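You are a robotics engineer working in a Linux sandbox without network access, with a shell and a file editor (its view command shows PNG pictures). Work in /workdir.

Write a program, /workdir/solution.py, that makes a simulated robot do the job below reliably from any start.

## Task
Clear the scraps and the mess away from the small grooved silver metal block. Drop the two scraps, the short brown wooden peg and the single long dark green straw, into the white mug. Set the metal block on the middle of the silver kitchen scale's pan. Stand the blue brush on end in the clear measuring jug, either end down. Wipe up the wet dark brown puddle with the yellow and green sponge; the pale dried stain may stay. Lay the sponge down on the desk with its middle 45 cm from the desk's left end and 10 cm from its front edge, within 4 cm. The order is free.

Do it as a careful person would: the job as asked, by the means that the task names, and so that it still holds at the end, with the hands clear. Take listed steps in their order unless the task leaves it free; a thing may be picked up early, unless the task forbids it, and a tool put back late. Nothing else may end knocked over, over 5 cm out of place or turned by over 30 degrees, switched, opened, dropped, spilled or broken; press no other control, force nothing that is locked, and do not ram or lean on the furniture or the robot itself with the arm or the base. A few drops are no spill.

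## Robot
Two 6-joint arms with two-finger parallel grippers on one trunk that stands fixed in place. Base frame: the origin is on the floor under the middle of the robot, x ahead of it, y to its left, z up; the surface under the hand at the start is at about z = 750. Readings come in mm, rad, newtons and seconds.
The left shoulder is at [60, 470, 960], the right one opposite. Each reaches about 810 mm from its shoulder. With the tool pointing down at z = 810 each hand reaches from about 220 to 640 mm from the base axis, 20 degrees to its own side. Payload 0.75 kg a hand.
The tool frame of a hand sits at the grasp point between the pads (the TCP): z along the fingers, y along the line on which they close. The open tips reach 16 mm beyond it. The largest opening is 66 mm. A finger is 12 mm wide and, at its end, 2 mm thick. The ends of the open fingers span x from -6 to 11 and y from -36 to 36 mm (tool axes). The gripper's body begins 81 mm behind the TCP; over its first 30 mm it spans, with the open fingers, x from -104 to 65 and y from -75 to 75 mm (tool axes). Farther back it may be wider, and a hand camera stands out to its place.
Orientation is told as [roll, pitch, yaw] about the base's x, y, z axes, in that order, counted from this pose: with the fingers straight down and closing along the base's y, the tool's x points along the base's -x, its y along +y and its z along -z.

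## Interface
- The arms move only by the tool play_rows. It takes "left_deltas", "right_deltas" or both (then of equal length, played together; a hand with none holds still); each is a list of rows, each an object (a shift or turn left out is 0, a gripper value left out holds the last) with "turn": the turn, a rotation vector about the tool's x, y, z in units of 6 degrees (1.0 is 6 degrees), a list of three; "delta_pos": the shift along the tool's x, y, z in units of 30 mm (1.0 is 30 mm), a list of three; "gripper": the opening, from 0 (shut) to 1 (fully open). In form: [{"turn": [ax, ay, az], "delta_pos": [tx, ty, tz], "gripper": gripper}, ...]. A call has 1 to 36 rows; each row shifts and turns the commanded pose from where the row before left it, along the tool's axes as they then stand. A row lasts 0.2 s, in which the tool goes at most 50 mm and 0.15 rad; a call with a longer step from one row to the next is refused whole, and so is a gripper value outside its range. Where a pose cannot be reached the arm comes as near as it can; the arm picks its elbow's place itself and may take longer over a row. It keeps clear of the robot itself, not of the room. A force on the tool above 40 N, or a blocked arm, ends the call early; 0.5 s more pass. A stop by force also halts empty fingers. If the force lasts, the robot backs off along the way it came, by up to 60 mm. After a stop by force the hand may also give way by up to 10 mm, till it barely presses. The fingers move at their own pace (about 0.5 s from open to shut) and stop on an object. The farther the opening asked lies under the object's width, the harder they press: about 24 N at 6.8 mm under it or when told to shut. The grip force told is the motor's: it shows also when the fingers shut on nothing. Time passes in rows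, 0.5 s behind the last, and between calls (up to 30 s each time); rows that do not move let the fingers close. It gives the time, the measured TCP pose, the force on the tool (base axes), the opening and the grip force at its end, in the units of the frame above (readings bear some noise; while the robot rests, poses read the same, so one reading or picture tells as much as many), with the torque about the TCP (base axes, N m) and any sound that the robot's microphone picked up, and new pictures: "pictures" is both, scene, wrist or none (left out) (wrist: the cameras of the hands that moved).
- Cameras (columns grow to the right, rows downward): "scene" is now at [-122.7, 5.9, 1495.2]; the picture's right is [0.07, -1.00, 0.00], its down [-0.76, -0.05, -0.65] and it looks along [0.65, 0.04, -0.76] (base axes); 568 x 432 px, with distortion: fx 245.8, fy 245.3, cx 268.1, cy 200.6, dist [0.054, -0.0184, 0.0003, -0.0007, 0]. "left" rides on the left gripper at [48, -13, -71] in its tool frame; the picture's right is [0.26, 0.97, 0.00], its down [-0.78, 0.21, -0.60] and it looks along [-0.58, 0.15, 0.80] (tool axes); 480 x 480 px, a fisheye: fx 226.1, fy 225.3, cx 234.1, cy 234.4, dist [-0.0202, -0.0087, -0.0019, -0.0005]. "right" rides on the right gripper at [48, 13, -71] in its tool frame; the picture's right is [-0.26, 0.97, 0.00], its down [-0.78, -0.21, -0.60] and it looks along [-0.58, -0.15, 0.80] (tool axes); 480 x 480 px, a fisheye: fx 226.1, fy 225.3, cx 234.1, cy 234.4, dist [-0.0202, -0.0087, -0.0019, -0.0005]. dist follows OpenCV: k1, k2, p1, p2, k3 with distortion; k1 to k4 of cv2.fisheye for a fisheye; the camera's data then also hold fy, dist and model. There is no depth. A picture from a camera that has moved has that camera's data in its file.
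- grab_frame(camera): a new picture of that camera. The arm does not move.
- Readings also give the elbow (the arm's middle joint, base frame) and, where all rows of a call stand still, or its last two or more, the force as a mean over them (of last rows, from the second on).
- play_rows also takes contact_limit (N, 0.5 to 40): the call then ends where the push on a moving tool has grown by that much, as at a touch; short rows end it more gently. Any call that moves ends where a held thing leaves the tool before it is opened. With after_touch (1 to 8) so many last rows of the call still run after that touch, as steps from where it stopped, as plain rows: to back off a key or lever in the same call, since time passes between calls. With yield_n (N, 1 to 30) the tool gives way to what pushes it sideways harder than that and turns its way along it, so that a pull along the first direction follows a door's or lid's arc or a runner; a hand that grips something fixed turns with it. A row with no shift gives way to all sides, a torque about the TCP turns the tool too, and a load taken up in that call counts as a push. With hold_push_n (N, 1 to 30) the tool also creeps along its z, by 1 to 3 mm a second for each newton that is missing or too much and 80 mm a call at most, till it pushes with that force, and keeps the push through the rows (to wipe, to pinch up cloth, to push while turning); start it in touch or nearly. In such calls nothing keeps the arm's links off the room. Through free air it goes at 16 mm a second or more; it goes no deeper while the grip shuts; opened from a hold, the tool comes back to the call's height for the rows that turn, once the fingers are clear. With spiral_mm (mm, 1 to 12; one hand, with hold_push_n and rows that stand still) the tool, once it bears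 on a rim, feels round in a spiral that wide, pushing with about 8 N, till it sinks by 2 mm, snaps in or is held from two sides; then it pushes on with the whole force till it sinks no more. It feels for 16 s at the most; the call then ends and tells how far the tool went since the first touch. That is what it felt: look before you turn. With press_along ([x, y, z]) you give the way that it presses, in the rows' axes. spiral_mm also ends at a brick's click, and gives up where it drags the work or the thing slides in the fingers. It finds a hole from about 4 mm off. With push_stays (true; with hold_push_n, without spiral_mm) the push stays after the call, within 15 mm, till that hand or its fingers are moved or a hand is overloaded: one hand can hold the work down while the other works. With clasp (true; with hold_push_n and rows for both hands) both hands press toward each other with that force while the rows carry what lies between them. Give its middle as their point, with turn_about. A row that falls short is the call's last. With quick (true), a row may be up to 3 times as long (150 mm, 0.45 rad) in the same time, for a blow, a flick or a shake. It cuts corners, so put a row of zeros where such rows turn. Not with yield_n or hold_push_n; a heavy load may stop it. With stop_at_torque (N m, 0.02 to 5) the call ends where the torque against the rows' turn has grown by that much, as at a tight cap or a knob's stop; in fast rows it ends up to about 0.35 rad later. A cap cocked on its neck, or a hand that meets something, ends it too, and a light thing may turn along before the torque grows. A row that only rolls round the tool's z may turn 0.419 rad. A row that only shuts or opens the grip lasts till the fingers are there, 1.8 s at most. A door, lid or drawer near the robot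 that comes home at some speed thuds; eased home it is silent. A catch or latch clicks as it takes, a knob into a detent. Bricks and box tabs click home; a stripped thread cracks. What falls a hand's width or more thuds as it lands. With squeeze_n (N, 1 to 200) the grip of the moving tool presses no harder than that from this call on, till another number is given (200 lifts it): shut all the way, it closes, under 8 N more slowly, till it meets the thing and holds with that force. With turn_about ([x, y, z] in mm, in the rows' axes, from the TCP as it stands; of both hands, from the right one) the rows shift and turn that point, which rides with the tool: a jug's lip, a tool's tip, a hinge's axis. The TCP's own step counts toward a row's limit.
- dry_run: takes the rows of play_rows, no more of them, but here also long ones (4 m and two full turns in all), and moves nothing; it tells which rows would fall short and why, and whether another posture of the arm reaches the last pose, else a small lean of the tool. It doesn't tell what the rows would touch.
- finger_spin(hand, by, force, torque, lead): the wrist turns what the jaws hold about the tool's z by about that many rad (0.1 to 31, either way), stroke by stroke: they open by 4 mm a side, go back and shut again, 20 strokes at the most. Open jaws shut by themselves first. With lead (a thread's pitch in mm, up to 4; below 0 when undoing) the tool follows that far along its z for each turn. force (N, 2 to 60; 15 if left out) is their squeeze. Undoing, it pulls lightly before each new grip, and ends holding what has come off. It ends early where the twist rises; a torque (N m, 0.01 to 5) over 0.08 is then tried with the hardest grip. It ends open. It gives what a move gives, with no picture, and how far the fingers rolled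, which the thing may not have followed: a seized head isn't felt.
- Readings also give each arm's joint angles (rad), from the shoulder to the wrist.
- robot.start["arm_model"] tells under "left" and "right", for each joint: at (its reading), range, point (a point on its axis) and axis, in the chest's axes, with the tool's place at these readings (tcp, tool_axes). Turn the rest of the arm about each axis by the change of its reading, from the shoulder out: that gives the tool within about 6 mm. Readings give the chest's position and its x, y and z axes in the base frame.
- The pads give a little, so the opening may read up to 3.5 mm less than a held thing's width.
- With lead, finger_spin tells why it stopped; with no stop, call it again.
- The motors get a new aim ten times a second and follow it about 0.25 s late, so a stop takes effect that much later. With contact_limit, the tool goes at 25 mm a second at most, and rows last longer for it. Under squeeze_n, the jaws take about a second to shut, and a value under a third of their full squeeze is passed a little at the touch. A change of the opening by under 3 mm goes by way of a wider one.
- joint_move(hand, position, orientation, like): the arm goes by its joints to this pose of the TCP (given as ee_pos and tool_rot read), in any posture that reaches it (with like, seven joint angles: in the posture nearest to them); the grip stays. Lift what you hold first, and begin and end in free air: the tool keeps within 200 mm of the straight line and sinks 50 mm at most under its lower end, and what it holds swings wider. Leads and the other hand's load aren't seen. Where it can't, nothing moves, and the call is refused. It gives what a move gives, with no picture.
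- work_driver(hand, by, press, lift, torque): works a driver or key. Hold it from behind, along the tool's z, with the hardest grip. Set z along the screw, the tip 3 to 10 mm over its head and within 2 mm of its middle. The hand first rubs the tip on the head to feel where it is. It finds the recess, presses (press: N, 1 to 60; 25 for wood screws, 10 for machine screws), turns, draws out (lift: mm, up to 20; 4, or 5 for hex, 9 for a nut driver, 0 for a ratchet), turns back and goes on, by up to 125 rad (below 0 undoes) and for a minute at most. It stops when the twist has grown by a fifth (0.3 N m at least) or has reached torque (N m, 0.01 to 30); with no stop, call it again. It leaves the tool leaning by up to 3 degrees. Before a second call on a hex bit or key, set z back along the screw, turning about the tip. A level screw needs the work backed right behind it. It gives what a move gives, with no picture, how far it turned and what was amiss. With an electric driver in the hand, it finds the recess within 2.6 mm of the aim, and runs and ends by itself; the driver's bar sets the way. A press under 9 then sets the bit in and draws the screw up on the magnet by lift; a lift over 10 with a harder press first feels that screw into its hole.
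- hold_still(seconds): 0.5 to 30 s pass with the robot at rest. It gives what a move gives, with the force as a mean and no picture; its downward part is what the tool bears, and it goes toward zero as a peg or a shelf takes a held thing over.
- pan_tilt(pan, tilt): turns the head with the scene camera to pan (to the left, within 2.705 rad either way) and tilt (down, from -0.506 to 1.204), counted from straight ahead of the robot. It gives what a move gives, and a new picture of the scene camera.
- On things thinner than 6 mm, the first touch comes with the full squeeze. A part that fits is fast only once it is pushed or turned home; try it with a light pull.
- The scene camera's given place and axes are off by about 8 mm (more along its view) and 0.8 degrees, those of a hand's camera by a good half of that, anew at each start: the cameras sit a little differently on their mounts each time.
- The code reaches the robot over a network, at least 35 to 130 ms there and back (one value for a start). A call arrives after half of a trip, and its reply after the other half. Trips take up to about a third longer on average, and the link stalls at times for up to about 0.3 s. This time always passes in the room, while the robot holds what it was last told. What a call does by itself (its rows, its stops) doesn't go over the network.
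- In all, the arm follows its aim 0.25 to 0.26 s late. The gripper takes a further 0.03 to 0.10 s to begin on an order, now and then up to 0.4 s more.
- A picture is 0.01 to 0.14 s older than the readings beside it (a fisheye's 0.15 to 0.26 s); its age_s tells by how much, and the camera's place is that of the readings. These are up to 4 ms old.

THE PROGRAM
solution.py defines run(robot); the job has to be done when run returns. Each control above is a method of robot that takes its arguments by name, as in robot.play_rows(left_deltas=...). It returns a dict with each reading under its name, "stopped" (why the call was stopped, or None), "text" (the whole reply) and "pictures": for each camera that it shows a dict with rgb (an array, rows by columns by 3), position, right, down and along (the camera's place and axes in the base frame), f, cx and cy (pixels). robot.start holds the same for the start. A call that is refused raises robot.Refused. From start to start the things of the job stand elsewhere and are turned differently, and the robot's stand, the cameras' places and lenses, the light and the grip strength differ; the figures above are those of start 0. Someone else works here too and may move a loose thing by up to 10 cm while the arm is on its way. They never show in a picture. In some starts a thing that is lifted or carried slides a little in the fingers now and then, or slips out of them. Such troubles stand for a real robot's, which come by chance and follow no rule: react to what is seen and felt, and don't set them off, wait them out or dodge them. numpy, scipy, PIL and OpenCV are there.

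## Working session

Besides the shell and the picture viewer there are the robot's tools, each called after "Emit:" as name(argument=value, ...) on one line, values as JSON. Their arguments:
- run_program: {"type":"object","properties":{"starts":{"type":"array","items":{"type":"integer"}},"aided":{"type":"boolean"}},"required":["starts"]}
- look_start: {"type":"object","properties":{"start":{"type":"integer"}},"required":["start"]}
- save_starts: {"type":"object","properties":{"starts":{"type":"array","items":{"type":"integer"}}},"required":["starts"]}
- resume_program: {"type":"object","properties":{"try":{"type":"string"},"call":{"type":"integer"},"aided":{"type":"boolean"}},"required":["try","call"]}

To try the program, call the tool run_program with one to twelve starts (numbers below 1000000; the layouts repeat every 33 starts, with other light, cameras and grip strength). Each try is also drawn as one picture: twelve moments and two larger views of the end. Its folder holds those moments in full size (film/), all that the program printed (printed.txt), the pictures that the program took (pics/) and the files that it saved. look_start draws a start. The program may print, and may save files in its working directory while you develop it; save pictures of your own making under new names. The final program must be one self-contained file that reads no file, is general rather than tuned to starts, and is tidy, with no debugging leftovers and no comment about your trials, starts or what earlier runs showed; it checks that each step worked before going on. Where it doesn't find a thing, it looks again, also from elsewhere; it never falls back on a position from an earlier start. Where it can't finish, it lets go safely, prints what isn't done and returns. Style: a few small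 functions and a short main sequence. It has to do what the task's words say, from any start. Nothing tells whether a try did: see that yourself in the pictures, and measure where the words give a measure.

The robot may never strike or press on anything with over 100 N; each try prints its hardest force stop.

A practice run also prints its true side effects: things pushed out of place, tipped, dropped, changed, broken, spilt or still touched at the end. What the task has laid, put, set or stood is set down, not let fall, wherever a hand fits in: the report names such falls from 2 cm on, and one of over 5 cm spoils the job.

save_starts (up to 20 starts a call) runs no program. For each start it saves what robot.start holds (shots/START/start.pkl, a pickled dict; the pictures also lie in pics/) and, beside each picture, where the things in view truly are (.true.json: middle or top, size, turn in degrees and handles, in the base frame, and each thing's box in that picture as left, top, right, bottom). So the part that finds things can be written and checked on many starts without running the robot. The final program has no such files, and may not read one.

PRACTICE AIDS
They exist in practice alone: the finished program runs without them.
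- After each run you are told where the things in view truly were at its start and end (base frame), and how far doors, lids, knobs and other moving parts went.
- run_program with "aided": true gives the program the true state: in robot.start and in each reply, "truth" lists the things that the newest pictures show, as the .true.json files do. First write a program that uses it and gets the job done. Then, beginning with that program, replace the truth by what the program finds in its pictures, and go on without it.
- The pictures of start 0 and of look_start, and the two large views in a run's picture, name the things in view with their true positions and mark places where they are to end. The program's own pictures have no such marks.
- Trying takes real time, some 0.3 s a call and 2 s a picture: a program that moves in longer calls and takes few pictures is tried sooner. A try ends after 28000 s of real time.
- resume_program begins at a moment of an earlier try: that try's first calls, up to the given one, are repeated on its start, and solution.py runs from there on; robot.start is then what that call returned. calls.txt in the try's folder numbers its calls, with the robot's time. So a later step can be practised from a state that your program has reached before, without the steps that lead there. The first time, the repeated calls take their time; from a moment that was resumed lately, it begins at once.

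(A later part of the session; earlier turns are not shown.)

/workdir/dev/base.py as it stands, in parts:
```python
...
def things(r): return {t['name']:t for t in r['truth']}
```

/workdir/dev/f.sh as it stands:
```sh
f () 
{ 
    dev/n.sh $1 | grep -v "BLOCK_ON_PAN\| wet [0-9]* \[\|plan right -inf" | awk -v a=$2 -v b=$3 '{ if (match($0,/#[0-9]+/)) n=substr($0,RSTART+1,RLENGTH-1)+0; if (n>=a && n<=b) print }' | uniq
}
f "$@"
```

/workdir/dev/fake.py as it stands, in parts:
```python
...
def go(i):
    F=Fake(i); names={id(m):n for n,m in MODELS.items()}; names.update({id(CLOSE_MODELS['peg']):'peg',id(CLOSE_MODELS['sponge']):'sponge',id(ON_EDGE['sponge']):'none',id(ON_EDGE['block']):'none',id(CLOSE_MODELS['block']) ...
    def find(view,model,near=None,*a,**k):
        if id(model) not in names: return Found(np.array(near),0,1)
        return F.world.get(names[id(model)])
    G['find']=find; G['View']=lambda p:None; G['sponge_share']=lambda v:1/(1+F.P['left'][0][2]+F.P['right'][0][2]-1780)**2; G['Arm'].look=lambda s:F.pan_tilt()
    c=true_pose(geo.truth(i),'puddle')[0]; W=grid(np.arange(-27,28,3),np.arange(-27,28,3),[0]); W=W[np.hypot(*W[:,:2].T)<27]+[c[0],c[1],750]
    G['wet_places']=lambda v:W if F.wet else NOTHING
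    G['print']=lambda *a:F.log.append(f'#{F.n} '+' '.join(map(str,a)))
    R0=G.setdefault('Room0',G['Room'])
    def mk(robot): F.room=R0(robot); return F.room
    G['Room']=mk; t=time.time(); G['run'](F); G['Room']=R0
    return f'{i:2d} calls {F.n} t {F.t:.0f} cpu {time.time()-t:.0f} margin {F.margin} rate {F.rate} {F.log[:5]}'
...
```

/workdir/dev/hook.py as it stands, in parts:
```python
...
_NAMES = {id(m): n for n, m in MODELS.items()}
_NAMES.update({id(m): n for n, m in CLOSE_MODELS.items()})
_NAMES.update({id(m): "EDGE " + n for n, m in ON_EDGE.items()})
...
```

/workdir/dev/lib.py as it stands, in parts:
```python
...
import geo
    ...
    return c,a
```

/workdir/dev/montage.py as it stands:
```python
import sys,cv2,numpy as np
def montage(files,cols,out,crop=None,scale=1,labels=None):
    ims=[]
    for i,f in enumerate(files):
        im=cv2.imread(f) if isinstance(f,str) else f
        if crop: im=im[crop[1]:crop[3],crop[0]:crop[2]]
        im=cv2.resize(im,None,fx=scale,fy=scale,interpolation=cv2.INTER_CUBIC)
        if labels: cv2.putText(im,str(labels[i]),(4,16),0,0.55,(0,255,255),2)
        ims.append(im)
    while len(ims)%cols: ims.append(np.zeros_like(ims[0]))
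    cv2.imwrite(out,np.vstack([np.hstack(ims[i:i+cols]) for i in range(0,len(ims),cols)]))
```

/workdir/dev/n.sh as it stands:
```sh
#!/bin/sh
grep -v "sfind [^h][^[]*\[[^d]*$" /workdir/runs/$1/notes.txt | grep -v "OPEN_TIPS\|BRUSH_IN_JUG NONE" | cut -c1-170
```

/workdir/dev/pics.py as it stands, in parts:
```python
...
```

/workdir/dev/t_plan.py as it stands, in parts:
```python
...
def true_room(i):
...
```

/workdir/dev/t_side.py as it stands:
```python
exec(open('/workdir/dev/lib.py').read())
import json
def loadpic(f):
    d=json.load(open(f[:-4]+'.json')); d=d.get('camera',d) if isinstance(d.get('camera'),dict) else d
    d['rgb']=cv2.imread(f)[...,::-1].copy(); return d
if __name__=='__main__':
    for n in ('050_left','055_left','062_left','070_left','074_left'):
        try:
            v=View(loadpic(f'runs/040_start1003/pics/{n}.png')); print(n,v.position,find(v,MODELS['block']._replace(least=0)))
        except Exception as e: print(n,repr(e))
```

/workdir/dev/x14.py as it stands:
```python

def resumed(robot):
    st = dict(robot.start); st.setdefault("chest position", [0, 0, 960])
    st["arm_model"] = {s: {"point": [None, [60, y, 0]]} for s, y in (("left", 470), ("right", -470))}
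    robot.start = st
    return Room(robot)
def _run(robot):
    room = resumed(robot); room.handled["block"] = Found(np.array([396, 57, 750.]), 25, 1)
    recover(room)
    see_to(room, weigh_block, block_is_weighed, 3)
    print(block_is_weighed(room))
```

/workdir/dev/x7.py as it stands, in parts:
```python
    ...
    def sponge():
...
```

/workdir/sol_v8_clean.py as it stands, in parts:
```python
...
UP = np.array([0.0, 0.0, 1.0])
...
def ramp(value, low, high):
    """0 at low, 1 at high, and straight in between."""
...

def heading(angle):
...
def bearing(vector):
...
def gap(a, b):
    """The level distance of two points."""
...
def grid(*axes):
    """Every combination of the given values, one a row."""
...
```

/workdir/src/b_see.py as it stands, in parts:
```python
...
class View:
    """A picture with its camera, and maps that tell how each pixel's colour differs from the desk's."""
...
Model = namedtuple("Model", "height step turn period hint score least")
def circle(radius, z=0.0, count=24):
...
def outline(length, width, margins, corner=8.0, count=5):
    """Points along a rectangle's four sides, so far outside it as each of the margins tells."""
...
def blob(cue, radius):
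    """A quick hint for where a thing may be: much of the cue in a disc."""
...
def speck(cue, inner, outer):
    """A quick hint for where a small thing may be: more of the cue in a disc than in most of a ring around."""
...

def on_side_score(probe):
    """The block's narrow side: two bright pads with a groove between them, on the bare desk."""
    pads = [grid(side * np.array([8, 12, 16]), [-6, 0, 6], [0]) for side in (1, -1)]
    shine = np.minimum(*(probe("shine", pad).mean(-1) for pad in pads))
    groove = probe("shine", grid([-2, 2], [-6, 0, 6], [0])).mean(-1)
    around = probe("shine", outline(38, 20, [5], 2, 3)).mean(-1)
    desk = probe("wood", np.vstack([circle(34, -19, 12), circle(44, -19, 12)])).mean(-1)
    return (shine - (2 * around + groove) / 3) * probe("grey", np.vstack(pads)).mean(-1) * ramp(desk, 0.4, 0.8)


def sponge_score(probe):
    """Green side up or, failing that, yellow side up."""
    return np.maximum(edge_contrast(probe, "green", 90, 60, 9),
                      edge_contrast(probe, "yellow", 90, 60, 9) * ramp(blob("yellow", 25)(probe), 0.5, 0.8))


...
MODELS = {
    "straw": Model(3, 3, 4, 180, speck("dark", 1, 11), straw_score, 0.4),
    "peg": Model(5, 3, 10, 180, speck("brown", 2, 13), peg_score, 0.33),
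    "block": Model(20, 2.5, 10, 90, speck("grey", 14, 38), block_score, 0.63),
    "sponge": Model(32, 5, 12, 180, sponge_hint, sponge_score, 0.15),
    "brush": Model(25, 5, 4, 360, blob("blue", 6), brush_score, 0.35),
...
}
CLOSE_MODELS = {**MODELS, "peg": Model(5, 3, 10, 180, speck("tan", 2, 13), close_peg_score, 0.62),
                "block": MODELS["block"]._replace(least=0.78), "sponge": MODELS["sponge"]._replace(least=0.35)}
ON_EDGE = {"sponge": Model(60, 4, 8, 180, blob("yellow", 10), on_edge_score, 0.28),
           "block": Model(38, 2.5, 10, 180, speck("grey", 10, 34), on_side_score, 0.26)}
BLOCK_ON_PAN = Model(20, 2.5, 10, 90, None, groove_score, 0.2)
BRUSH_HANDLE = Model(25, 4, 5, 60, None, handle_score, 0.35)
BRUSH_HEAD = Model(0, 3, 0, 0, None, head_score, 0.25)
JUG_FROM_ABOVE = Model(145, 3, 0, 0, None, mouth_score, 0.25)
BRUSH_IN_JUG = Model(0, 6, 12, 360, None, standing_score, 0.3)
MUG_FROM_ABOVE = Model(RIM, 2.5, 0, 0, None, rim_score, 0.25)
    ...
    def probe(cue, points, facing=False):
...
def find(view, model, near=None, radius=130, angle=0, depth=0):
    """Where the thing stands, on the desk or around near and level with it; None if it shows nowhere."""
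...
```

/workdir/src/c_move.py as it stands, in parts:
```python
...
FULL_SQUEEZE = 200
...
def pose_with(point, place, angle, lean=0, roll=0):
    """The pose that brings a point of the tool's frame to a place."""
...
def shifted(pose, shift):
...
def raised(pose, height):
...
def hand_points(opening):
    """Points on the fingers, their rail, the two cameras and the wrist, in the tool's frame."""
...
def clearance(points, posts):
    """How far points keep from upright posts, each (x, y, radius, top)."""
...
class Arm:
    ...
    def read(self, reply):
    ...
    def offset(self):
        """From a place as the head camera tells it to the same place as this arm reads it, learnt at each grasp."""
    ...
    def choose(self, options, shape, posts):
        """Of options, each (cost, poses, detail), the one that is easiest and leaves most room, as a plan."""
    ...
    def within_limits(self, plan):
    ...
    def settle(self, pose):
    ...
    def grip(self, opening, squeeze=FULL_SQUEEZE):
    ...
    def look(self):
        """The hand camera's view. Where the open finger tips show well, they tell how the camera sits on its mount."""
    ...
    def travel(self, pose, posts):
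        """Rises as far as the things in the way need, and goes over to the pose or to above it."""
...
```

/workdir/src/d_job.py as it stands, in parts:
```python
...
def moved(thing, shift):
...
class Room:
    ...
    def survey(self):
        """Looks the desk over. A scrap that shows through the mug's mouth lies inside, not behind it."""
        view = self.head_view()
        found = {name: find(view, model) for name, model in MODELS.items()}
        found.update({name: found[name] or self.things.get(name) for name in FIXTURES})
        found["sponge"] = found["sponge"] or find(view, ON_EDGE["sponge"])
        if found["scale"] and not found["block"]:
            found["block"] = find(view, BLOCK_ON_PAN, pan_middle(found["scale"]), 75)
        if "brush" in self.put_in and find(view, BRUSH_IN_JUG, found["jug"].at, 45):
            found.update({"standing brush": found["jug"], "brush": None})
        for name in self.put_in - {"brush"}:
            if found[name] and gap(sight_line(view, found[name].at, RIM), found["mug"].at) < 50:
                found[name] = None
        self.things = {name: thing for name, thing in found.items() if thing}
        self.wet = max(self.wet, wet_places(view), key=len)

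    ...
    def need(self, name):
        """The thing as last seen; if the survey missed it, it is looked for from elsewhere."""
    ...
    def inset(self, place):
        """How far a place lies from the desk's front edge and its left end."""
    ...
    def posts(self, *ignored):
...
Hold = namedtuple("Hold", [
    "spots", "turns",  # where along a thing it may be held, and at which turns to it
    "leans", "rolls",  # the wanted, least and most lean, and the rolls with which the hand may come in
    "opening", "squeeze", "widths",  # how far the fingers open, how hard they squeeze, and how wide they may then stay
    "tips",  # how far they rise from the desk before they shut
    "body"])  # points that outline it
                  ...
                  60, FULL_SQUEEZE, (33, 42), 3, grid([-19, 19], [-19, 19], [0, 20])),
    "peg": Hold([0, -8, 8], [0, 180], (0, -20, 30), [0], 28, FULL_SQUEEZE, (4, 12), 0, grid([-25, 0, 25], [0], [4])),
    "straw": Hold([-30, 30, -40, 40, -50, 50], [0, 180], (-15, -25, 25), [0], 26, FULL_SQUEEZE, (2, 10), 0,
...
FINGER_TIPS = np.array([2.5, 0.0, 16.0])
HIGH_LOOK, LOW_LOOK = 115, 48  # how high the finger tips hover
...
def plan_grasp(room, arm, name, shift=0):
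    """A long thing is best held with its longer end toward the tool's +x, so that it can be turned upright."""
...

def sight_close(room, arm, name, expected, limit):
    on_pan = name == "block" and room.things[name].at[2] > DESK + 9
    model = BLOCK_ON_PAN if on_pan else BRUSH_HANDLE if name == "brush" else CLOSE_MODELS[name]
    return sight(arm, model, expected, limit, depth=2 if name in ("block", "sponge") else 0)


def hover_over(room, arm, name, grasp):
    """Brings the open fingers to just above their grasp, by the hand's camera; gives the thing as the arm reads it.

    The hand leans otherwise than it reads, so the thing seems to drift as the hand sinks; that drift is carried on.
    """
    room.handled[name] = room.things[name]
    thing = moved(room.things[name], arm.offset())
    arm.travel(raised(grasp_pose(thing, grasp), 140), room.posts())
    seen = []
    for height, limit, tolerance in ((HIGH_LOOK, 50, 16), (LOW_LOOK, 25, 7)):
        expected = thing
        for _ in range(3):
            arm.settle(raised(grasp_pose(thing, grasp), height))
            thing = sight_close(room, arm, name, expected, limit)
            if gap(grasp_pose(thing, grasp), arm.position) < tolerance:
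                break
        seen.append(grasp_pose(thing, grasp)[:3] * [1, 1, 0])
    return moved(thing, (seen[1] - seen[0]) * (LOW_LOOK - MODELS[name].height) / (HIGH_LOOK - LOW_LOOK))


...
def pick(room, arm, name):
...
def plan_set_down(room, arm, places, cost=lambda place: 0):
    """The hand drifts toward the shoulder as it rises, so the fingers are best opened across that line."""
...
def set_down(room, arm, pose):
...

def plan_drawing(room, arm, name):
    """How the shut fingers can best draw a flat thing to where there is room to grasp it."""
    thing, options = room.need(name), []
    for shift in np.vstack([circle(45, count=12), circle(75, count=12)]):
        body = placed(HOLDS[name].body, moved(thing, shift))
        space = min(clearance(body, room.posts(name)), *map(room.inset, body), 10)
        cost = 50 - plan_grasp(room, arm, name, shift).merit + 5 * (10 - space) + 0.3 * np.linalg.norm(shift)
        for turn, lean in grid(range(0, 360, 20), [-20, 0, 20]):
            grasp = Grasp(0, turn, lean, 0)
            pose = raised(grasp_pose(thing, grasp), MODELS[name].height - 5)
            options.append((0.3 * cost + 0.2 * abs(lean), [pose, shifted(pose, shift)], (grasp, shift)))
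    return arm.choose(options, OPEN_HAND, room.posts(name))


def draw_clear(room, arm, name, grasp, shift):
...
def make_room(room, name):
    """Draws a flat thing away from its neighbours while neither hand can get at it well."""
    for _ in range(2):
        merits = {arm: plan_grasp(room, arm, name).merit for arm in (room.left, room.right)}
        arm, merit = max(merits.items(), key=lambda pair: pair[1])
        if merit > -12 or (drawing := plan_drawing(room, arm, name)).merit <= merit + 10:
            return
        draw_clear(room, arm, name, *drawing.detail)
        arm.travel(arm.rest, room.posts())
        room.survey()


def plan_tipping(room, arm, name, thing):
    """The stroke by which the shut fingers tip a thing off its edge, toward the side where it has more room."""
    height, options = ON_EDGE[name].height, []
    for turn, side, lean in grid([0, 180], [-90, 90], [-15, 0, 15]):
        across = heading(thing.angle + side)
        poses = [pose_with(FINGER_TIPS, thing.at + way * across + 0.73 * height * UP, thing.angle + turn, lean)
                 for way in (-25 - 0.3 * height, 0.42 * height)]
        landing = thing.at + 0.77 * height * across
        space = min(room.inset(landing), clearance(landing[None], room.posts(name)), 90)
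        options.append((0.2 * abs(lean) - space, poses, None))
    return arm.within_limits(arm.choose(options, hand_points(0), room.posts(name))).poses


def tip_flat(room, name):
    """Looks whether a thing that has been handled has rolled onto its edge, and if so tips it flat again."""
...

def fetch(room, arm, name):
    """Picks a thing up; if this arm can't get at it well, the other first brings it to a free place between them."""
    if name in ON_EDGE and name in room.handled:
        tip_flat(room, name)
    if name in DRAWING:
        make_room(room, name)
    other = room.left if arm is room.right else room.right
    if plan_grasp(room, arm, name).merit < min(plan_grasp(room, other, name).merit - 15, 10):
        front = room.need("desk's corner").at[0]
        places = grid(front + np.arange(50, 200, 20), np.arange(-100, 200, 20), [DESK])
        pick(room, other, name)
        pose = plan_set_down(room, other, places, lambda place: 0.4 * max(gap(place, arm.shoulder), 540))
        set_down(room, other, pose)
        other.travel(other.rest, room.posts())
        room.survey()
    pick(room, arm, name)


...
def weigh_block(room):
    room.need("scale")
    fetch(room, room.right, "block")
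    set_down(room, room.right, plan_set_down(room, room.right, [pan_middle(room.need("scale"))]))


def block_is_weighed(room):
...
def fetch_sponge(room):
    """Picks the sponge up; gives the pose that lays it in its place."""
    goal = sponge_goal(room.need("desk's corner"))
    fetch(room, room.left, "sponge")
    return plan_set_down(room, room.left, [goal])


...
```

```bash
cd /workdir && python - <<'E'
def sub(path, old, new):
    s=open(path).read(); assert s.count(old)==1,(path,old,s.count(old)); open(path,'w').write(s.replace(old,new))
B,C,D='src/b_see.py','src/c_move.py','src/d_job.py'
s=open(B).read()
a=s.index('CLOSE_MODELS = '); b=s.index('BLOCK_ON_PAN = ')
s=s[:a]+'''CLOSE_MODELS = {
    **MODELS,
    "peg": Model(5, 3, 10, 180, speck("tan", 2, 13), close_peg_score, 0.62),
    "block": MODELS["block"]._replace(least=0.8),
    "sponge": MODELS["sponge"]._replace(least=0.35),
    "tipped block": Model(38, 2.5, 10, 180, speck("grey", 10, 34), on_side_score, 0.26),
    "tipped sponge": Model(60, 4, 8, 180, blob("yellow", 10), on_edge_score, 0.28),
}
'''+s[b:]
open(B,'w').write(s)
sub(D,'find(view, ON_EDGE["sponge"])\n','find(view, CLOSE_MODELS["tipped sponge"])\n')
sub(D,'''    "peg": Hold(''','''    "tipped block": Hold([0], [90, 270], (-20, -25, -15), [0], 60, FULL_SQUEEZE, (33, 42), 8,
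                         grid([-19, 19], [-10, 10], [0, 38])),
    "peg": Hold(''')
sub(D,'(LOW_LOOK - MODELS[name].height)','(LOW_LOOK - CLOSE_MODELS[name].height)')
s=open(D).read()
a=s.index('def plan_tipping'); b=s.index('def fetch(room, arm, name):')
s=s[:a]+'''def find_tipped(room, name):
    """Looks from close by whether a thing that was handled before has come to stand on its edge; gives it if so."""
    if name not in room.handled:
        return None
    place = room.things.get(name, room.handled[name]).at
    arm = min((room.left, room.right), key=lambda arm: gap(place, arm.shoulder))
    place = place + arm.offset()
    arm.travel(pose_with(FINGER_TIPS, place + 140 * UP, bearing(place - arm.shoulder) - 40), room.posts())
    view = arm.look()
    arm.travel(arm.rest, room.posts())
    thing = not find(view, CLOSE_MODELS[name], place, 110) and find(view, CLOSE_MODELS["tipped " + name], place, 110)
    return thing and moved(thing, -arm.offset())


def turn_block_flat(room, block):
    """Lifts the block off its narrow side, and sets it down leaning so far that it settles flat."""
    room.things.pop("block", None)
    room.things["tipped block"] = block
    arm, _ = handier_arm(room, "tipped block")
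    pick(room, arm, "tipped block")
    arm.picked_at = np.array([*arm.picked_at[:4], 30, 0])
    set_down(room, arm, plan_set_down(room, arm, [block.at]))
    withdraw(room, arm)


def tip_sponge_flat(room, sponge):
    """The shut fingers push the sponge off its edge, toward the side where it has more room."""
    arm, options = room.left, []
    for turn, side, lean in grid([0, 180], [-90, 90], [-15, 0, 15]):
        across = heading(sponge.angle + side)
        poses = [pose_with(FINGER_TIPS, sponge.at + way * across + 44 * UP, sponge.angle + turn, lean)
                 for way in (-42, 25)]
        landing = sponge.at + 46 * across
        space = min(room.inset(landing), clearance(landing[None], room.posts("sponge")), 90)
        options.append((0.2 * abs(lean) - space, poses, None))
    plan = arm.within_limits(arm.choose(options, hand_points(0), room.posts("sponge")))
    start, end = (shifted(pose, arm.offset()) for pose in plan.poses)
    arm.grip(0)
    arm.travel(raised(start, 60), room.posts())
    arm.settle(start)
    arm.go(shifted(arm.aim, (end - start)[:3]), step=8)
    withdraw(room, arm)


'''+s[b:]
open(D,'w').write(s)
sub(D,'''    if name in ON_EDGE and name in room.handled:
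        tip_flat(room, name)
''','')
sub(D,'''        merits = {arm: plan_grasp(room, arm, name).merit for arm in (room.left, room.right)}
        arm, merit = max(merits.items(), key=lambda pair: pair[1])
''','''        arm, merit = handier_arm(room, name)
''')
sub(D,'''        draw_clear(room, arm, name, *drawing.detail)
        arm.travel(arm.rest, room.posts())
        room.survey()
''','''        draw_clear(room, arm, name, *drawing.detail)
        withdraw(room, arm)
''')
sub(D,'''        other.travel(other.rest, room.posts())
        room.survey()
''','''        withdraw(room, other)
''')
sub(D,'''def sight_close(''','''def handier_arm(room, name):
    """The arm that gets at a thing better, and the merit of its grasp."""
    merits = {arm: plan_grasp(room, arm, name).merit for arm in (room.left, room.right)}
    return max(merits.items(), key=lambda pair: pair[1])


def sight_close(''')
sub(D,'''def plan_drawing(''','''def withdraw(room, arm):
    arm.travel(arm.rest, room.posts())
    room.survey()


def plan_drawing(''')
sub(D,'''    room.need("scale")
    fetch(room, room.right, "block")
''','''    room.need("scale")
    if block := find_tipped(room, "block"):
        turn_block_flat(room, block)
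    fetch(room, room.right, "block")
''')
sub(D,'''    fetch(room, room.left, "sponge")
''','''    if sponge := find_tipped(room, "sponge"):
        tip_sponge_flat(room, sponge)
    fetch(room, room.left, "sponge")
''')
E
sed -i "s/id(ON_EDGE\['sponge'\])/id(CLOSE_MODELS['tipped sponge'])/; s/id(ON_EDGE\['block'\])/id(CLOSE_MODELS['tipped block'])/" dev/fake.py
sed -i '/ON_EDGE.items/d' dev/hook.py; sed -i 's/block_is_weighed, 3/block_is_weighed, 2/' dev/x14.py
python dev/fake.py 3 13 | cut -c1-150; sh dev/build.sh dev/hook.py dev/x14.py
python - <<'E'
exec(open('/workdir/dev/lib.py').read())
from t_plan import true_room
import lib
G=lib.__dict__
for i in range(0,33,3):
    room=true_room(i)[0]; b=room.things.pop('block'); out=f'{i:2d}'
    for a in range(0,180,30):
        room.things['tipped block']=b._replace(angle=a); arm,m=G['handier_arm'](room,'tipped block'); out+=f' {arm.side[0]} {m:4.0f}'
    print(out)
E
```

```text
 3 calls 195 t 299 cpu 7 margin (12, 2, 36, '-') rate (18, 1, '-') ['drag125 sponge', '#195 All done.']
13 calls 181 t 281 cpu 4 margin (14, 2, 37, '-') rate (12, 119, '-') ['#181 All done.']
1419 solution.py
 0 r    8 l  -47 l   30 l   28 l   19 l   34
 3 r   37 l -inf l -inf l   35 r   27 l    8
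 6 l  -48 l -145 l -187 l   40 l   35 l   -2
 9 r   11 l -inf l -inf l   16 r    1 l  -76
12 r   18 r  -54 l   44 l   34 l   38 l   38
15 l  -75 l -inf l -inf l   30 l   27 l   21
18 l   49 l   45 l   22 l   31 l   35 l   41
21 l    7 l   20 l   40 l   32 l   37 l   18
24 l   41 l    1 l  -73 l   18 l   31 l   38
27 r   -3 r    2 r    0 r  -12 r   -7 l   22
30 l   11 l   33 l   42 l   38 l   10 l   10
```

Emit:
resume_program(try="040_start1003", call=35)

```text
start 1003: the program ran to its end; ended at 123 s after 25 calls; force stops 0; side effects: extrusion tipped; sponge was laid on the spill, not wiped over it; picture: runs/045_start1003/film.png
truly, at the start (base frame, mm): dowel middle [364.0, -25.0, 754.0], turned -90.0 degrees; mug middle [431.0, 220.0, 797.0], turned -88.0 degrees; long drinking straw middle [319.0, 168.0, 753.0], turned 20.0 degrees; aluminium offcut middle [397.0, 52.0, 760.0], turned 115.0 degrees; kitchen scale pan top [398.0, -160.0, 768.0], turned -90.0 degrees; dish brush middle [240.0, 10.0, 770.0], turned -90.0 degrees; measuring jug middle [584.0, 66.0, 822.0], turned 93.0 degrees; sponge middle [424.0, 388.0, 766.0]; desk front strip top [340.0, -500.0, 750.0], turned -90.0 degrees; kitchen scale middle [380.0, -160.0, 759.0], turned -90.0 degrees; kitchen scale tare button middle [294.0, -215.0, 769.0], slid to -0.0 (shut 0.0, open 2.0); dial middle [540.0, 200.0, 798.0], turned to 0.0 degrees (shut 0.0, open 355.0)
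truly, at the end (base frame, mm): dowel middle [364.0, -25.0, 754.0], turned -90.0 degrees; mug middle [431.0, 220.0, 797.0], turned -88.0 degrees; long drinking straw middle [319.0, 168.0, 753.0], turned 20.0 degrees; aluminium offcut middle [388.0, 55.0, 769.0], turned 166.0 degrees; kitchen scale pan top [398.0, -160.0, 768.0], turned -90.0 degrees; dish brush middle [240.0, 10.0, 770.0], turned -90.0 degrees; measuring jug middle [584.0, 66.0, 822.0], turned 93.0 degrees; sponge middle [424.0, 388.0, 766.0]; desk front strip top [340.0, -500.0, 750.0], turned -90.0 degrees; kitchen scale tare button middle [294.0, -215.0, 769.0], slid to -0.0 (shut 0.0, open 2.0); control key middle [505.0, -418.0, 770.0], slid to -0.0 (shut 0.0, open 3.0); function key middle [514.0, -442.0, 770.0], slid to -0.0 (shut 0.0, open 3.0); alt key middle [522.0, -465.0, 770.0], slid to -0.0 (shut 0.0, open 3.0); shift key middle [525.0, -418.0, 771.0], slid to -0.0 (shut 0.0, open 3.0); letter z key middle [536.0, -447.0, 771.0], slid to -0.0 (shut 0.0, open 3.0); letter x key middle [542.0, -465.0, 771.0], slid to -0.0 (shut 0.0, open 3.0)
truly, parts that move: kitchen scale tare button slides from 0 (shut) to 2 (open) mm: -0 at the start, -0 to -0 on the way, -0 at the end; dial turns from 0 (shut) to 355 (open) degrees: 0 at the start, 0 to 0 on the way, 0 at the end; control key slides from 0 (shut) to 3 (open) mm: -0 at the start, -0 to -0 on the way, -0 at the end; function key slides from 0 (shut) to 3 (open) mm: -0 at the start, -0 to -0 on the way, -0 at the end; alt key slides from 0 (shut) to 3 (open) mm: -0 at the start, -0 to -0 on the way, -0 at the end; shift key slides from 0 (shut) to 3 (open) mm: -0 at the start, -0 to -0 on the way, -0 at the end; letter z key slides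 from 0 (shut) to 3 (open) mm: -0 at the start, -0 to -0 on the way, -0 at the end; letter x key slides from 0 (shut) to 3 (open) mm: -0 at the start, -0 to -0 on the way, -0 at the end
#11 the left hand's camera does not show the thing where it was
#22 the left hand's camera does not show the thing where it was
#25 False
```

```bash
cd /workdir && bash dev/f.sh 045_start1003 0 200
```

```text
#3 SURVEY t 57.1 ['brush', 'peg', 'sponge', 'straw'] wet 201
   #6 wfind block NONE [399.   56.4 750. ] -17.17 0.64 d [ 3.  -0.6]
   #6 wfind tipped block  [392.4  46.6 750. ] -21.5 0.41 d [ -3.6 -10.4]
   plan left 30.5 [390.   40.5 764.8 248.5 -15.    0. ] room 41.34 [  0. 270. -15.   0.]
   #11 wfind tipped block NONE [388.7  48.1 750. ] -16.17 0.25 d [-3.7  1.5]
PRINT #11 the left hand's camera does not show the thing where it was
#14 SURVEY t 90.3 ['brush', 'peg', 'sponge', 'straw'] wet 201
   #17 wfind block NONE [399.1  62.  750. ] -15.5 0.66 d [3.1 5. ]
   #17 wfind tipped block  [392.1  49.5 750. ] -22.0 0.44 d [-3.9 -7.5]
   plan left 22.36 [389.7  43.4 764.8 248.  -15.    0. ] room 39.14 [  0. 270. -15.   0.]
   #22 wfind tipped block NONE [390.1  49.7 750. ] -19.33 0.2 d [-2.   0.2]
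PRINT #22 the left hand's camera does not show the thing where it was
#25 SURVEY t 123.2 ['brush', 'peg', 'sponge', 'straw'] wet 202
PRINT #25 False
cpu 24.24
```

```bash
cd /workdir && python dev/pics.py 045_start1003:6,11,22
```

```text
(no output)
```

View /workdir/view/m.png

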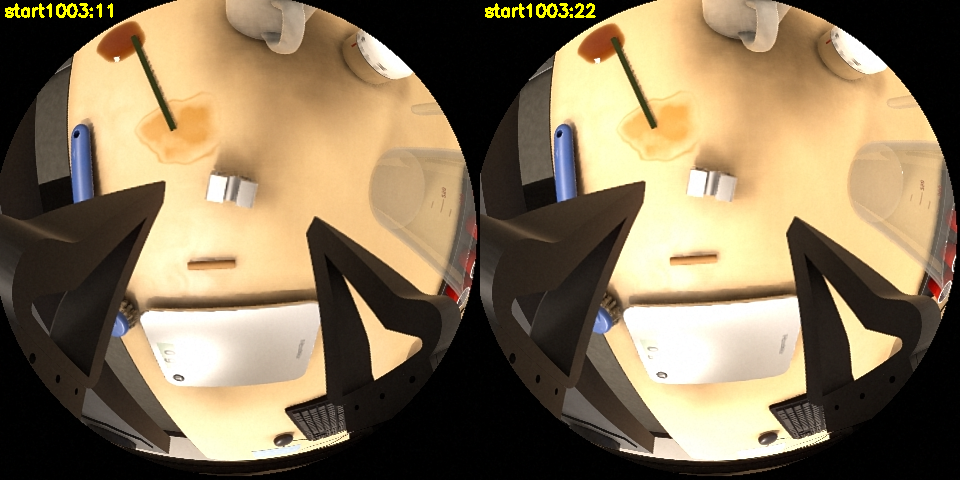

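```bash
cd /workdir && cat > dev/t_side5.py <<'E'
exec(open('/workdir/dev/t_side.py').read().split("if __name__")[0])
from multiprocessing import Pool
def v1(probe):
    pads = [grid(side * np.array([8, 12, 16]), [-6, 0, 6], [0]) for side in (1, -1)]
    metal = np.minimum(*(probe("grey", pad).mean(-1) for pad in pads))
    around = probe("grey", outline(38, 20, [3, 7], 2, 3)).mean(-1)
    groove = probe("light", np.vstack(pads)).mean(-1) - probe("light", grid([-3, 0, 3], [-6, 0, 6], [0])).mean(-1)
    desk = probe("grey", circle(40, -19, 12)).mean(-1)
    return (metal - around) * ramp(groove, -0.1, 0.2) * ramp(desk, 0.5, 0.2)
def v2(probe):
    pads = [grid(side * np.array([8, 12, 16]), [-6, 0, 6], [0]) for side in (1, -1)]
    metal = np.minimum(*(probe("grey", pad).mean(-1) for pad in pads))
    around = probe("grey", outline(38, 20, [3, 7], 2, 3)).mean(-1)
    groove = probe("light", np.vstack(pads)).mean(-1) - probe("light", grid([-3, 0, 3], [-6, 0, 6], [0])).mean(-1)
    desk = probe("grey", circle(40, -19, 12)).mean(-1)
    return (metal - around + np.clip(groove,-.3,.3)) * ramp(desk, 0.5, 0.2)*ramp(metal,.3,.6)
M=CLOSE_MODELS['tipped block']._replace(least=-1)
sh=lambda f:f'{f.at[:2].round()} {f.angle:4.0f} {f.score:.2f}'
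def job(f):
    v=View(loadpic(f))
    if not 850<v.position[2]<1030: return None
    near=np.array([*v.position[:2],750.]); rs=[find(v,M._replace(score=s),near,130) for s in (on_side_score,v1,v2)]
    return rs[1].score,f[5:],' | '.join(map(sh,rs))
fs=sorted(glob.glob('runs/040_start1003/pics/*[tf]t.png')+glob.glob('runs/040_start1020/pics/*[tf]t.png')+glob.glob('runs/04[35]_start1003/pics/*[tf]t.png'))
with Pool(2) as p: out=[o for o in p.map(job,fs) if o]
for o in sorted(out)[::-1][:30]: print(*o[1:])
E
time python dev/t_side5.py
```

```text
043_start1003/pics/049_left.png [393.  46.]  -14 0.45 | [394.  48.]  -24 1.00 | [394.  47.]  -22 1.29
045_start1003/pics/067_left.png [393.  48.]  -20 0.45 | [393.  49.]  -28 0.97 | [393.  49.]  -28 1.27
040_start1003/pics/099_left.png [383.  64.]  -18 0.20 | [383.  62.]  -22 0.92 | [383.  63.]  -21 1.16
045_start1003/pics/052_left.png [394.  45.]  -19 0.42 | [394.  45.]  -26 0.92 | [394.  45.]  -26 1.21
045_start1003/pics/060_left.png [389.  44.]  -16 0.26 | [389.  45.]  -17 0.90 | [390.  46.]  -24 1.20
043_start1003/pics/051_left.png [394.  51.]  -14 0.37 | [392.  50.]  -18 0.87 | [392.  50.]  -18 1.17
040_start1003/pics/146_left.png [385.  46.]  -21 0.43 | [385.  45.]  -14 0.86 | [385.  45.]  -14 1.16
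040_start1003/pics/149_left.png [384.  48.]  -22 0.30 | [384.  48.]  -22 0.80 | [384.  48.]  -22 1.10
040_start1003/pics/112_left.png [396.  47.]  -15 0.35 | [396.  48.]  -21 0.78 | [396.  48.]  -21 1.08
040_start1003/pics/109_left.png [394.  47.]  -16 0.36 | [394.  48.]  -23 0.78 | [394.  48.]  -23 1.08
045_start1003/pics/075_left.png [389.  46.]  -20 0.22 | [391.  46.]  -12 0.66 | [391.  46.]  -12 0.96
040_start1020/pics/057_left.png [313. 142.]  -52 0.14 | [238.  90.]  -30 0.58 | [238.  90.]  -30 0.78
040_start1003/pics/132_left.png [437. 170.]  -89 0.19 | [399. 236.]  -83 0.55 | [404. 256.]   66 0.84
040_start1003/pics/115_left.png [428. -73.]   69 0.07 | [437. -89.]   -8 0.54 | [291. -83.]  -86 0.70
040_start1020/pics/097_left.png [314. 142.]  -52 0.15 | [238.  90.]  -30 0.54 | [238.  90.]  -30 0.74
040_start1020/pics/010_left.png [289. 155.]  -70 0.18 | [299. 171.]   22 0.54 | [299. 171.]   22 0.84
040_start1003/pics/165_left.png [437. 171.]  -87 0.18 | [399. 235.]  -79 0.52 | [399. 237.]  -84 0.82
040_start1020/pics/149_left.png [329. 185.]   47 0.21 | [347. 168.]   44 0.49 | [347. 168.]   43 0.73
040_start1003/pics/162_left.png [437. 177.]   82 0.19 | [403. 237.]  -84 0.49 | [484. 226.]   55 0.76
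040_start1020/pics/093_left.png [316. 144.]  -51 0.17 | [317. 167.]   40 0.49 | [320. 151.]  -39 0.55
040_start1003/pics/062_left.png [439. 163.]  -84 0.14 | [400. 236.]  -92 0.49 | [400. 236.]  -92 0.79
040_start1020/pics/013_left.png [287. 155.]  -70 0.16 | [286. 156.]  -68 0.48 | [297. 169.]   11 0.64
040_start1003/pics/321_left.png [438. 171.]  -87 0.18 | [401. 231.]  -82 0.48 | [401. 231.]  -82 0.77
040_start1020/pics/272_left.png [453. 337.]   24 0.20 | [450. 340.]    4 0.48 | [451. 338.]   10 0.70
040_start1003/pics/305_left.png [440. 176.]  -86 0.20 | [403. 234.]  -86 0.47 | [403. 234.]  -86 0.77
040_start1020/pics/054_left.png [315. 145.]  -52 0.17 | [314. 146.]  -51 0.46 | [320. 163.]   40 0.66
040_start1003/pics/129_left.png [439. 177.]   84 0.21 | [409. 258.]   63 0.46 | [404. 230.]  -80 0.75
040_start1020/pics/155_left.png [343. 167.]    1 0.15 | [341. 167.]   -1 0.45 | [341. 173.]   -3 0.63
040_start1020/pics/292_left.png [242. 123.]  -88 0.06 | [244. 128.]   75 0.44 | [243. 167.]   88 0.53
040_start1020/pics/152_left.png [340. 169.]   -3 0.13 | [337. 169.]    0 0.44 | [440.  76.]   11 0.57
real	0m27.190s
user	0m45.903s
sys	0m3.224s
```

```bash
cd /workdir && python - <<'E'
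def sub(path, old, new):
    s=open(path).read(); assert s.count(old)==1,(path,old,s.count(old)); open(path,'w').write(s.replace(old,new))
B='src/b_see.py'
s=open(B).read(); a=s.index('def on_side_score'); b=s.index('def sponge_score')
s=s[:a]+'''def on_side_score(probe):
    """The block's narrow side: two bright grey pads with a darker groove between them, on the bare desk."""
    pads = [grid(side * np.array([8, 12, 16]), [-6, 0, 6], [0]) for side in (1, -1)]
    contrast = sum(np.minimum(*(probe(cue, pad).mean(-1) for pad in pads))
                   - probe(cue, outline(38, 20, [2, 5], 2, 3)).mean(-1) for cue in ("grey", "shine"))
    groove = probe("light", np.vstack(pads)).mean(-1) - probe("light", grid([-3, 0, 3], [-6, 0, 6], [0])).mean(-1)
    return contrast * ramp(groove, -0.1, 0.2) * ramp(probe("grey", circle(40, -19, 12)).mean(-1), 0.5, 0.2)


'''+s[b:]
open(B,'w').write(s)
E
sed -i 's/for s in (on_side_score,v1,v2)\]/for s in (on_side_score,)]/; s/return rs\[1\].score/return rs[0].score/' dev/t_side5.py; sed -i "s#runs/04\[35\]_start1003#runs/04[345]_start1003#" dev/t_side5.py; python dev/t_side5.py
```

```text
043_start1003/pics/049_left.png [394.  47.]  -24 1.50
045_start1003/pics/067_left.png [393.  50.]  -23 1.47
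044_start1003/pics/109_left.png [399.  57.]  -25 1.44
045_start1003/pics/052_left.png [394.  45.]  -26 1.41
044_start1003/pics/052_left.png [395.  44.]  -27 1.40
044_start1003/pics/082_left.png [408.  84.]  -11 1.31
040_start1003/pics/146_left.png [387.  47.]  -25 1.28
043_start1003/pics/051_left.png [392.  50.]  -16 1.26
045_start1003/pics/060_left.png [390.  47.]  -27 1.18
040_start1003/pics/149_left.png [384.  48.]  -22 1.16
040_start1003/pics/112_left.png [396.  48.]  -20 1.11
040_start1003/pics/109_left.png [393.  46.]  -17 1.10
040_start1003/pics/099_left.png [383.  62.]  -21 1.10
045_start1003/pics/075_left.png [391.  46.]  -11 0.94
040_start1003/pics/115_left.png [437. -89.]   -8 0.83
040_start1003/pics/165_left.png [401. 247.]   81 0.78
040_start1020/pics/272_left.png [450. 340.]    5 0.73
040_start1020/pics/017_left.png [309.  50.]  -41 0.73
040_start1020/pics/010_left.png [288. 156.]  -68 0.72
040_start1020/pics/238_left.png [451. 340.]   -2 0.72
040_start1020/pics/149_left.png [329. 185.]   49 0.70
040_start1020/pics/093_left.png [315. 145.]  -49 0.70
040_start1020/pics/054_left.png [315. 146.]  -52 0.69
040_start1003/pics/132_left.png [400. 243.]   83 0.69
040_start1020/pics/292_left.png [238. 123.]  -72 0.66
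040_start1020/pics/013_left.png [286. 156.]  -68 0.65
040_start1020/pics/057_left.png [313. 142.]  -50 0.64
040_start1020/pics/155_left.png [341. 167.]   -4 0.63
040_start1020/pics/097_left.png [314. 142.]  -48 0.61
040_start1003/pics/219_left.png [345. 220.]  -30 0.60
```

```bash
cd /workdir && python - <<'E'
def sub(path, old, new):
    s=open(path).read(); assert s.count(old)==1,(path,old,s.count(old)); open(path,'w').write(s.replace(old,new))
B,C,D='src/b_see.py','src/c_move.py','src/d_job.py'
sub(B,'''    "tipped block": Model(38, 2.5, 10, 180, speck("grey", 10, 34), on_side_score, 0.26),
    "tipped sponge": Model(60, 4, 8, 180, blob("yellow", 10), on_edge_score, 0.28),
''','''    "tipped block": TIPPED_MODELS["block"]._replace(least=0.3),
''')
sub(B,'CLOSE_MODELS = {\n','''TIPPED_MODELS = {
    "block": Model(38, 2.5, 10, 180, speck("grey", 10, 34), on_side_score, 0.85),
    "sponge": Model(60, 4, 8, 180, blob("yellow", 10), on_edge_score, 0.28),
}
CLOSE_MODELS = {
''')
sub(D,'CLOSE_MODELS["tipped sponge"]','TIPPED_MODELS["sponge"]')
sub(D,'CLOSE_MODELS["tipped " + name]','TIPPED_MODELS[name]')
sub(D,'''    """Looks from close by whether a thing that was handled before has come to stand on its edge; gives it if so."""
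    if name not in room.handled:
''','''    """After a thing was missed or lost, looks from close by whether it has come to stand on its edge; gives it if so."""
    if name not in room.handled or (name in room.things and not room.misses):
''')
E
sed -i "s/id(CLOSE_MODELS\['tipped sponge'\])/id(TIPPED_MODELS['sponge'])/; s/id(CLOSE_MODELS\['tipped block'\])/id(TIPPED_MODELS['block'])/" dev/fake.py
sed -i 's/^_NAMES.update({id(m): n for n, m in CLOSE_MODELS.items()})/&\n_NAMES.update({id(m): "EDGE " + n for n, m in TIPPED_MODELS.items()})/' dev/hook.py
sh dev/build.sh dev/hook.py dev/x14.py
```

```text
1422 solution.py
```

Emit:
resume_program(try="040_start1003", call=35)

```text
start 1003: the program ran to its end; ended at 182 s after 72 calls; force stops 0; side effects: extrusion tipped; sponge was laid on the spill, not wiped over it; picture: runs/046_start1003/film.png
truly, at the start (base frame, mm): dowel middle [364.0, -25.0, 754.0], turned -90.0 degrees; mug middle [431.0, 220.0, 797.0], turned -88.0 degrees; long drinking straw middle [319.0, 168.0, 753.0], turned 20.0 degrees; aluminium offcut middle [397.0, 52.0, 760.0], turned 115.0 degrees; kitchen scale pan top [398.0, -160.0, 768.0], turned -90.0 degrees; dish brush middle [240.0, 10.0, 770.0], turned -90.0 degrees; measuring jug middle [584.0, 66.0, 822.0], turned 93.0 degrees; sponge middle [424.0, 388.0, 766.0]; desk front strip top [340.0, -500.0, 750.0], turned -90.0 degrees; kitchen scale middle [380.0, -160.0, 759.0], turned -90.0 degrees; kitchen scale tare button middle [294.0, -215.0, 769.0], slid to -0.0 (shut 0.0, open 2.0); dial middle [540.0, 200.0, 798.0], turned to 0.0 degrees (shut 0.0, open 355.0)
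truly, at the end (base frame, mm): dowel middle [364.0, -25.0, 754.0], turned -90.0 degrees; mug middle [431.0, 220.0, 797.0], turned -88.0 degrees; long drinking straw middle [319.0, 168.0, 753.0], turned 20.0 degrees; aluminium offcut middle [409.0, -156.0, 778.0], turned -139.0 degrees; kitchen scale pan top [398.0, -160.0, 768.0], turned -90.0 degrees; dish brush middle [240.0, 10.0, 770.0], turned -90.0 degrees; measuring jug middle [584.0, 66.0, 822.0], turned 93.0 degrees; sponge middle [424.0, 388.0, 766.0]; desk front strip top [340.0, -500.0, 750.0], turned -90.0 degrees; kitchen scale tare button middle [294.0, -215.0, 769.0], slid to -0.0 (shut 0.0, open 2.0); control key middle [505.0, -418.0, 770.0], slid to -0.0 (shut 0.0, open 3.0); function key middle [514.0, -442.0, 770.0], slid to -0.0 (shut 0.0, open 3.0); alt key middle [522.0, -465.0, 770.0], slid to -0.0 (shut 0.0, open 3.0); shift key middle [525.0, -418.0, 771.0], slid to -0.0 (shut 0.0, open 3.0); letter z key middle [536.0, -447.0, 771.0], slid to -0.0 (shut 0.0, open 3.0); letter x key middle [542.0, -465.0, 771.0], slid to -0.0 (shut 0.0, open 3.0)
truly, parts that move: kitchen scale tare button slides from 0 (shut) to 2 (open) mm: -0 at the start, -0 to -0 on the way, -0 at the end; dial turns from 0 (shut) to 355 (open) degrees: 0 at the start, 0 to 0 on the way, 0 at the end; control key slides from 0 (shut) to 3 (open) mm: -0 at the start, -0 to -0 on the way, -0 at the end; function key slides from 0 (shut) to 3 (open) mm: -0 at the start, -0 to -0 on the way, -0 at the end; alt key slides from 0 (shut) to 3 (open) mm: -0 at the start, -0 to -0 on the way, -0 at the end; shift key slides from 0 (shut) to 3 (open) mm: -0 at the start, -0 to -0 on the way, -0 at the end; letter z key slides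 from 0 (shut) to 3 (open) mm: -0 at the start, -0 to -0 on the way, -0 at the end; letter x key slides from 0 (shut) to 3 (open) mm: -0 at the start, -0 to -0 on the way, -0 at the end
#72 True
```

```bash
cd /workdir && bash dev/f.sh 046_start1003 0 200
```

```text
#3 SURVEY t 57.0 ['brush', 'peg', 'sponge', 'straw'] wet 201
   #6 wfind block NONE [402.4  57.6 750. ] -33.5 0.63 d [6.4 0.6]
   #6 wfind EDGE block  [393.2  50.6 750. ] -25.67 1.36 d [-2.8 -6.4]
   plan left 38.51 [390.3  44.7 764.8 244.3 -15.    0. ] room 37.36 [  0. 270. -15.   0.]
   #11 wfind tipped block  [391.4  49.6 750. ] -28.67 1.14 d [-1.8 -1.1]
   #14 wfind tipped block  [389.1  53.6 750. ] -21.0 0.84 d [-2.3  4. ]
#19 touch left [386.9  49.  764.2] load low 749.51
#25 PICKED tipped block left w 35.0 33.0 offset [-4.3  3.5]
   plan left 37.19 [394.2  50.  777.1 -31.5  30.    0. ] room 34.51 
#31 touch left [391.4  52.5 770.6] load low 743.3
#36 SURVEY t 124.4 ['block', 'brush', 'peg', 'sponge', 'straw'] wet 204
   plan left 47.24 [399.4  65.2 766.  172.    0.    0. ] room 32.0 [  0. 180.   0.   0.]
   plan right 32.68 [400.5  60.6 765.6  72.   25.    0. ] room 28.13 [ 0. 80. 25.  0.]
   plan left 47.24 [399.4  65.2 766.  172.    0.    0. ] room 32.0 [  0. 180.   0.   0.]
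   plan right 32.68 [400.5  60.6 765.6  72.   25.    0. ] room 28.13 [ 0. 80. 25.  0.]
   #41 wfind block  [404.4  45.8 741. ] -11.67 1.22 d [  2.5 -19.1]
   #44 wfind block  [404.3  48.4 741. ] -10.67 1.17 d [  2.4 -16.4]
   #47 wfind block  [404.2  55.  736.5] -11.17 1.05 d [-0.1  6.5]
#52 touch right [404.8  55.6 761.5] load low 745.95
#62 PICKED block right w 36.7 32.5 offset [ 2.3 -7.2]
   plan right 38.81 [ 399.  -155.1  786.6   42.9   25.     0. ] room 60.08 
#68 touch right [ 405.1 -160.3  784.1] load low 764.77
#72 SURVEY t 181.9 ['block', 'brush', 'peg', 'sponge', 'straw'] wet 204 block off [12.5  3.1  0. ]
PRINT #72 True
cpu 25.18
```

```bash
cd /workdir && cat > dev/ends.py <<'E'
import sys,glob,cv2
sys.path.insert(0,'/workdir/dev')
from montage import montage
# ends.py RUNGLOB : the first and last head picture of each try, enlarged
ims=[];lab=[]
for d in sorted(sum((glob.glob('/workdir/runs/'+a) for a in sys.argv[1:]),[])):
    f=sorted(glob.glob(d+'/pics/*_scene.png'))[-1]
    ims.append(cv2.resize(cv2.imread(f)[100:290,170:430],None,fx=2.6,fy=2.6,interpolation=cv2.INTER_CUBIC)); lab.append(d.split('_')[-1])
montage(ims,2,'/workdir/view/m.png',labels=lab)
E
python dev/ends.py '040_*'; grep -n "pan_tilt\|grab" runs/040_start1020/calls.txt | cut -d: -f2 | cut -d' ' -f1,2,4 | paste -s -d'|' | cut -c1-1500
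```

```text
3 4.9 pan_tilt|8 18.1 grab_frame|11 20.3 grab_frame|14 23.3 grab_frame|37 61.9 pan_tilt|38 69.0 pan_tilt|43 82.7 grab_frame|46 85.7 grab_frame|69 122.1 pan_tilt|70 128.6 pan_tilt|75 141.7 grab_frame|78 145.0 grab_frame|81 147.3 grab_frame|104 183.8 pan_tilt|109 197.2 grab_frame|112 200.4 grab_frame|115 202.6 grab_frame|118 210.1 pan_tilt|123 223.9 grab_frame|126 226.9 grab_frame|129 229.0 grab_frame|151 267.4 pan_tilt|156 281.9 grab_frame|159 285.0 grab_frame|185 323.9 pan_tilt|190 338.0 grab_frame|193 341.3 grab_frame|205 358.0 grab_frame|208 360.7 grab_frame|215 370.6 pan_tilt|219 384.8 grab_frame|222 388.0 grab_frame|225 391.8 grab_frame|237 409.8 grab_frame|240 412.6 grab_frame|248 428.2 pan_tilt|253 443.2 grab_frame|256 446.0 grab_frame|259 447.9 grab_frame|275 476.1 pan_tilt|276 476.2 grab_frame|280 480.6 pan_tilt|289 500.0 pan_tilt|294 513.2 grab_frame|297 516.8 grab_frame|300 519.6 grab_frame|339 601.3 pan_tilt|358 634.2 pan_tilt
```

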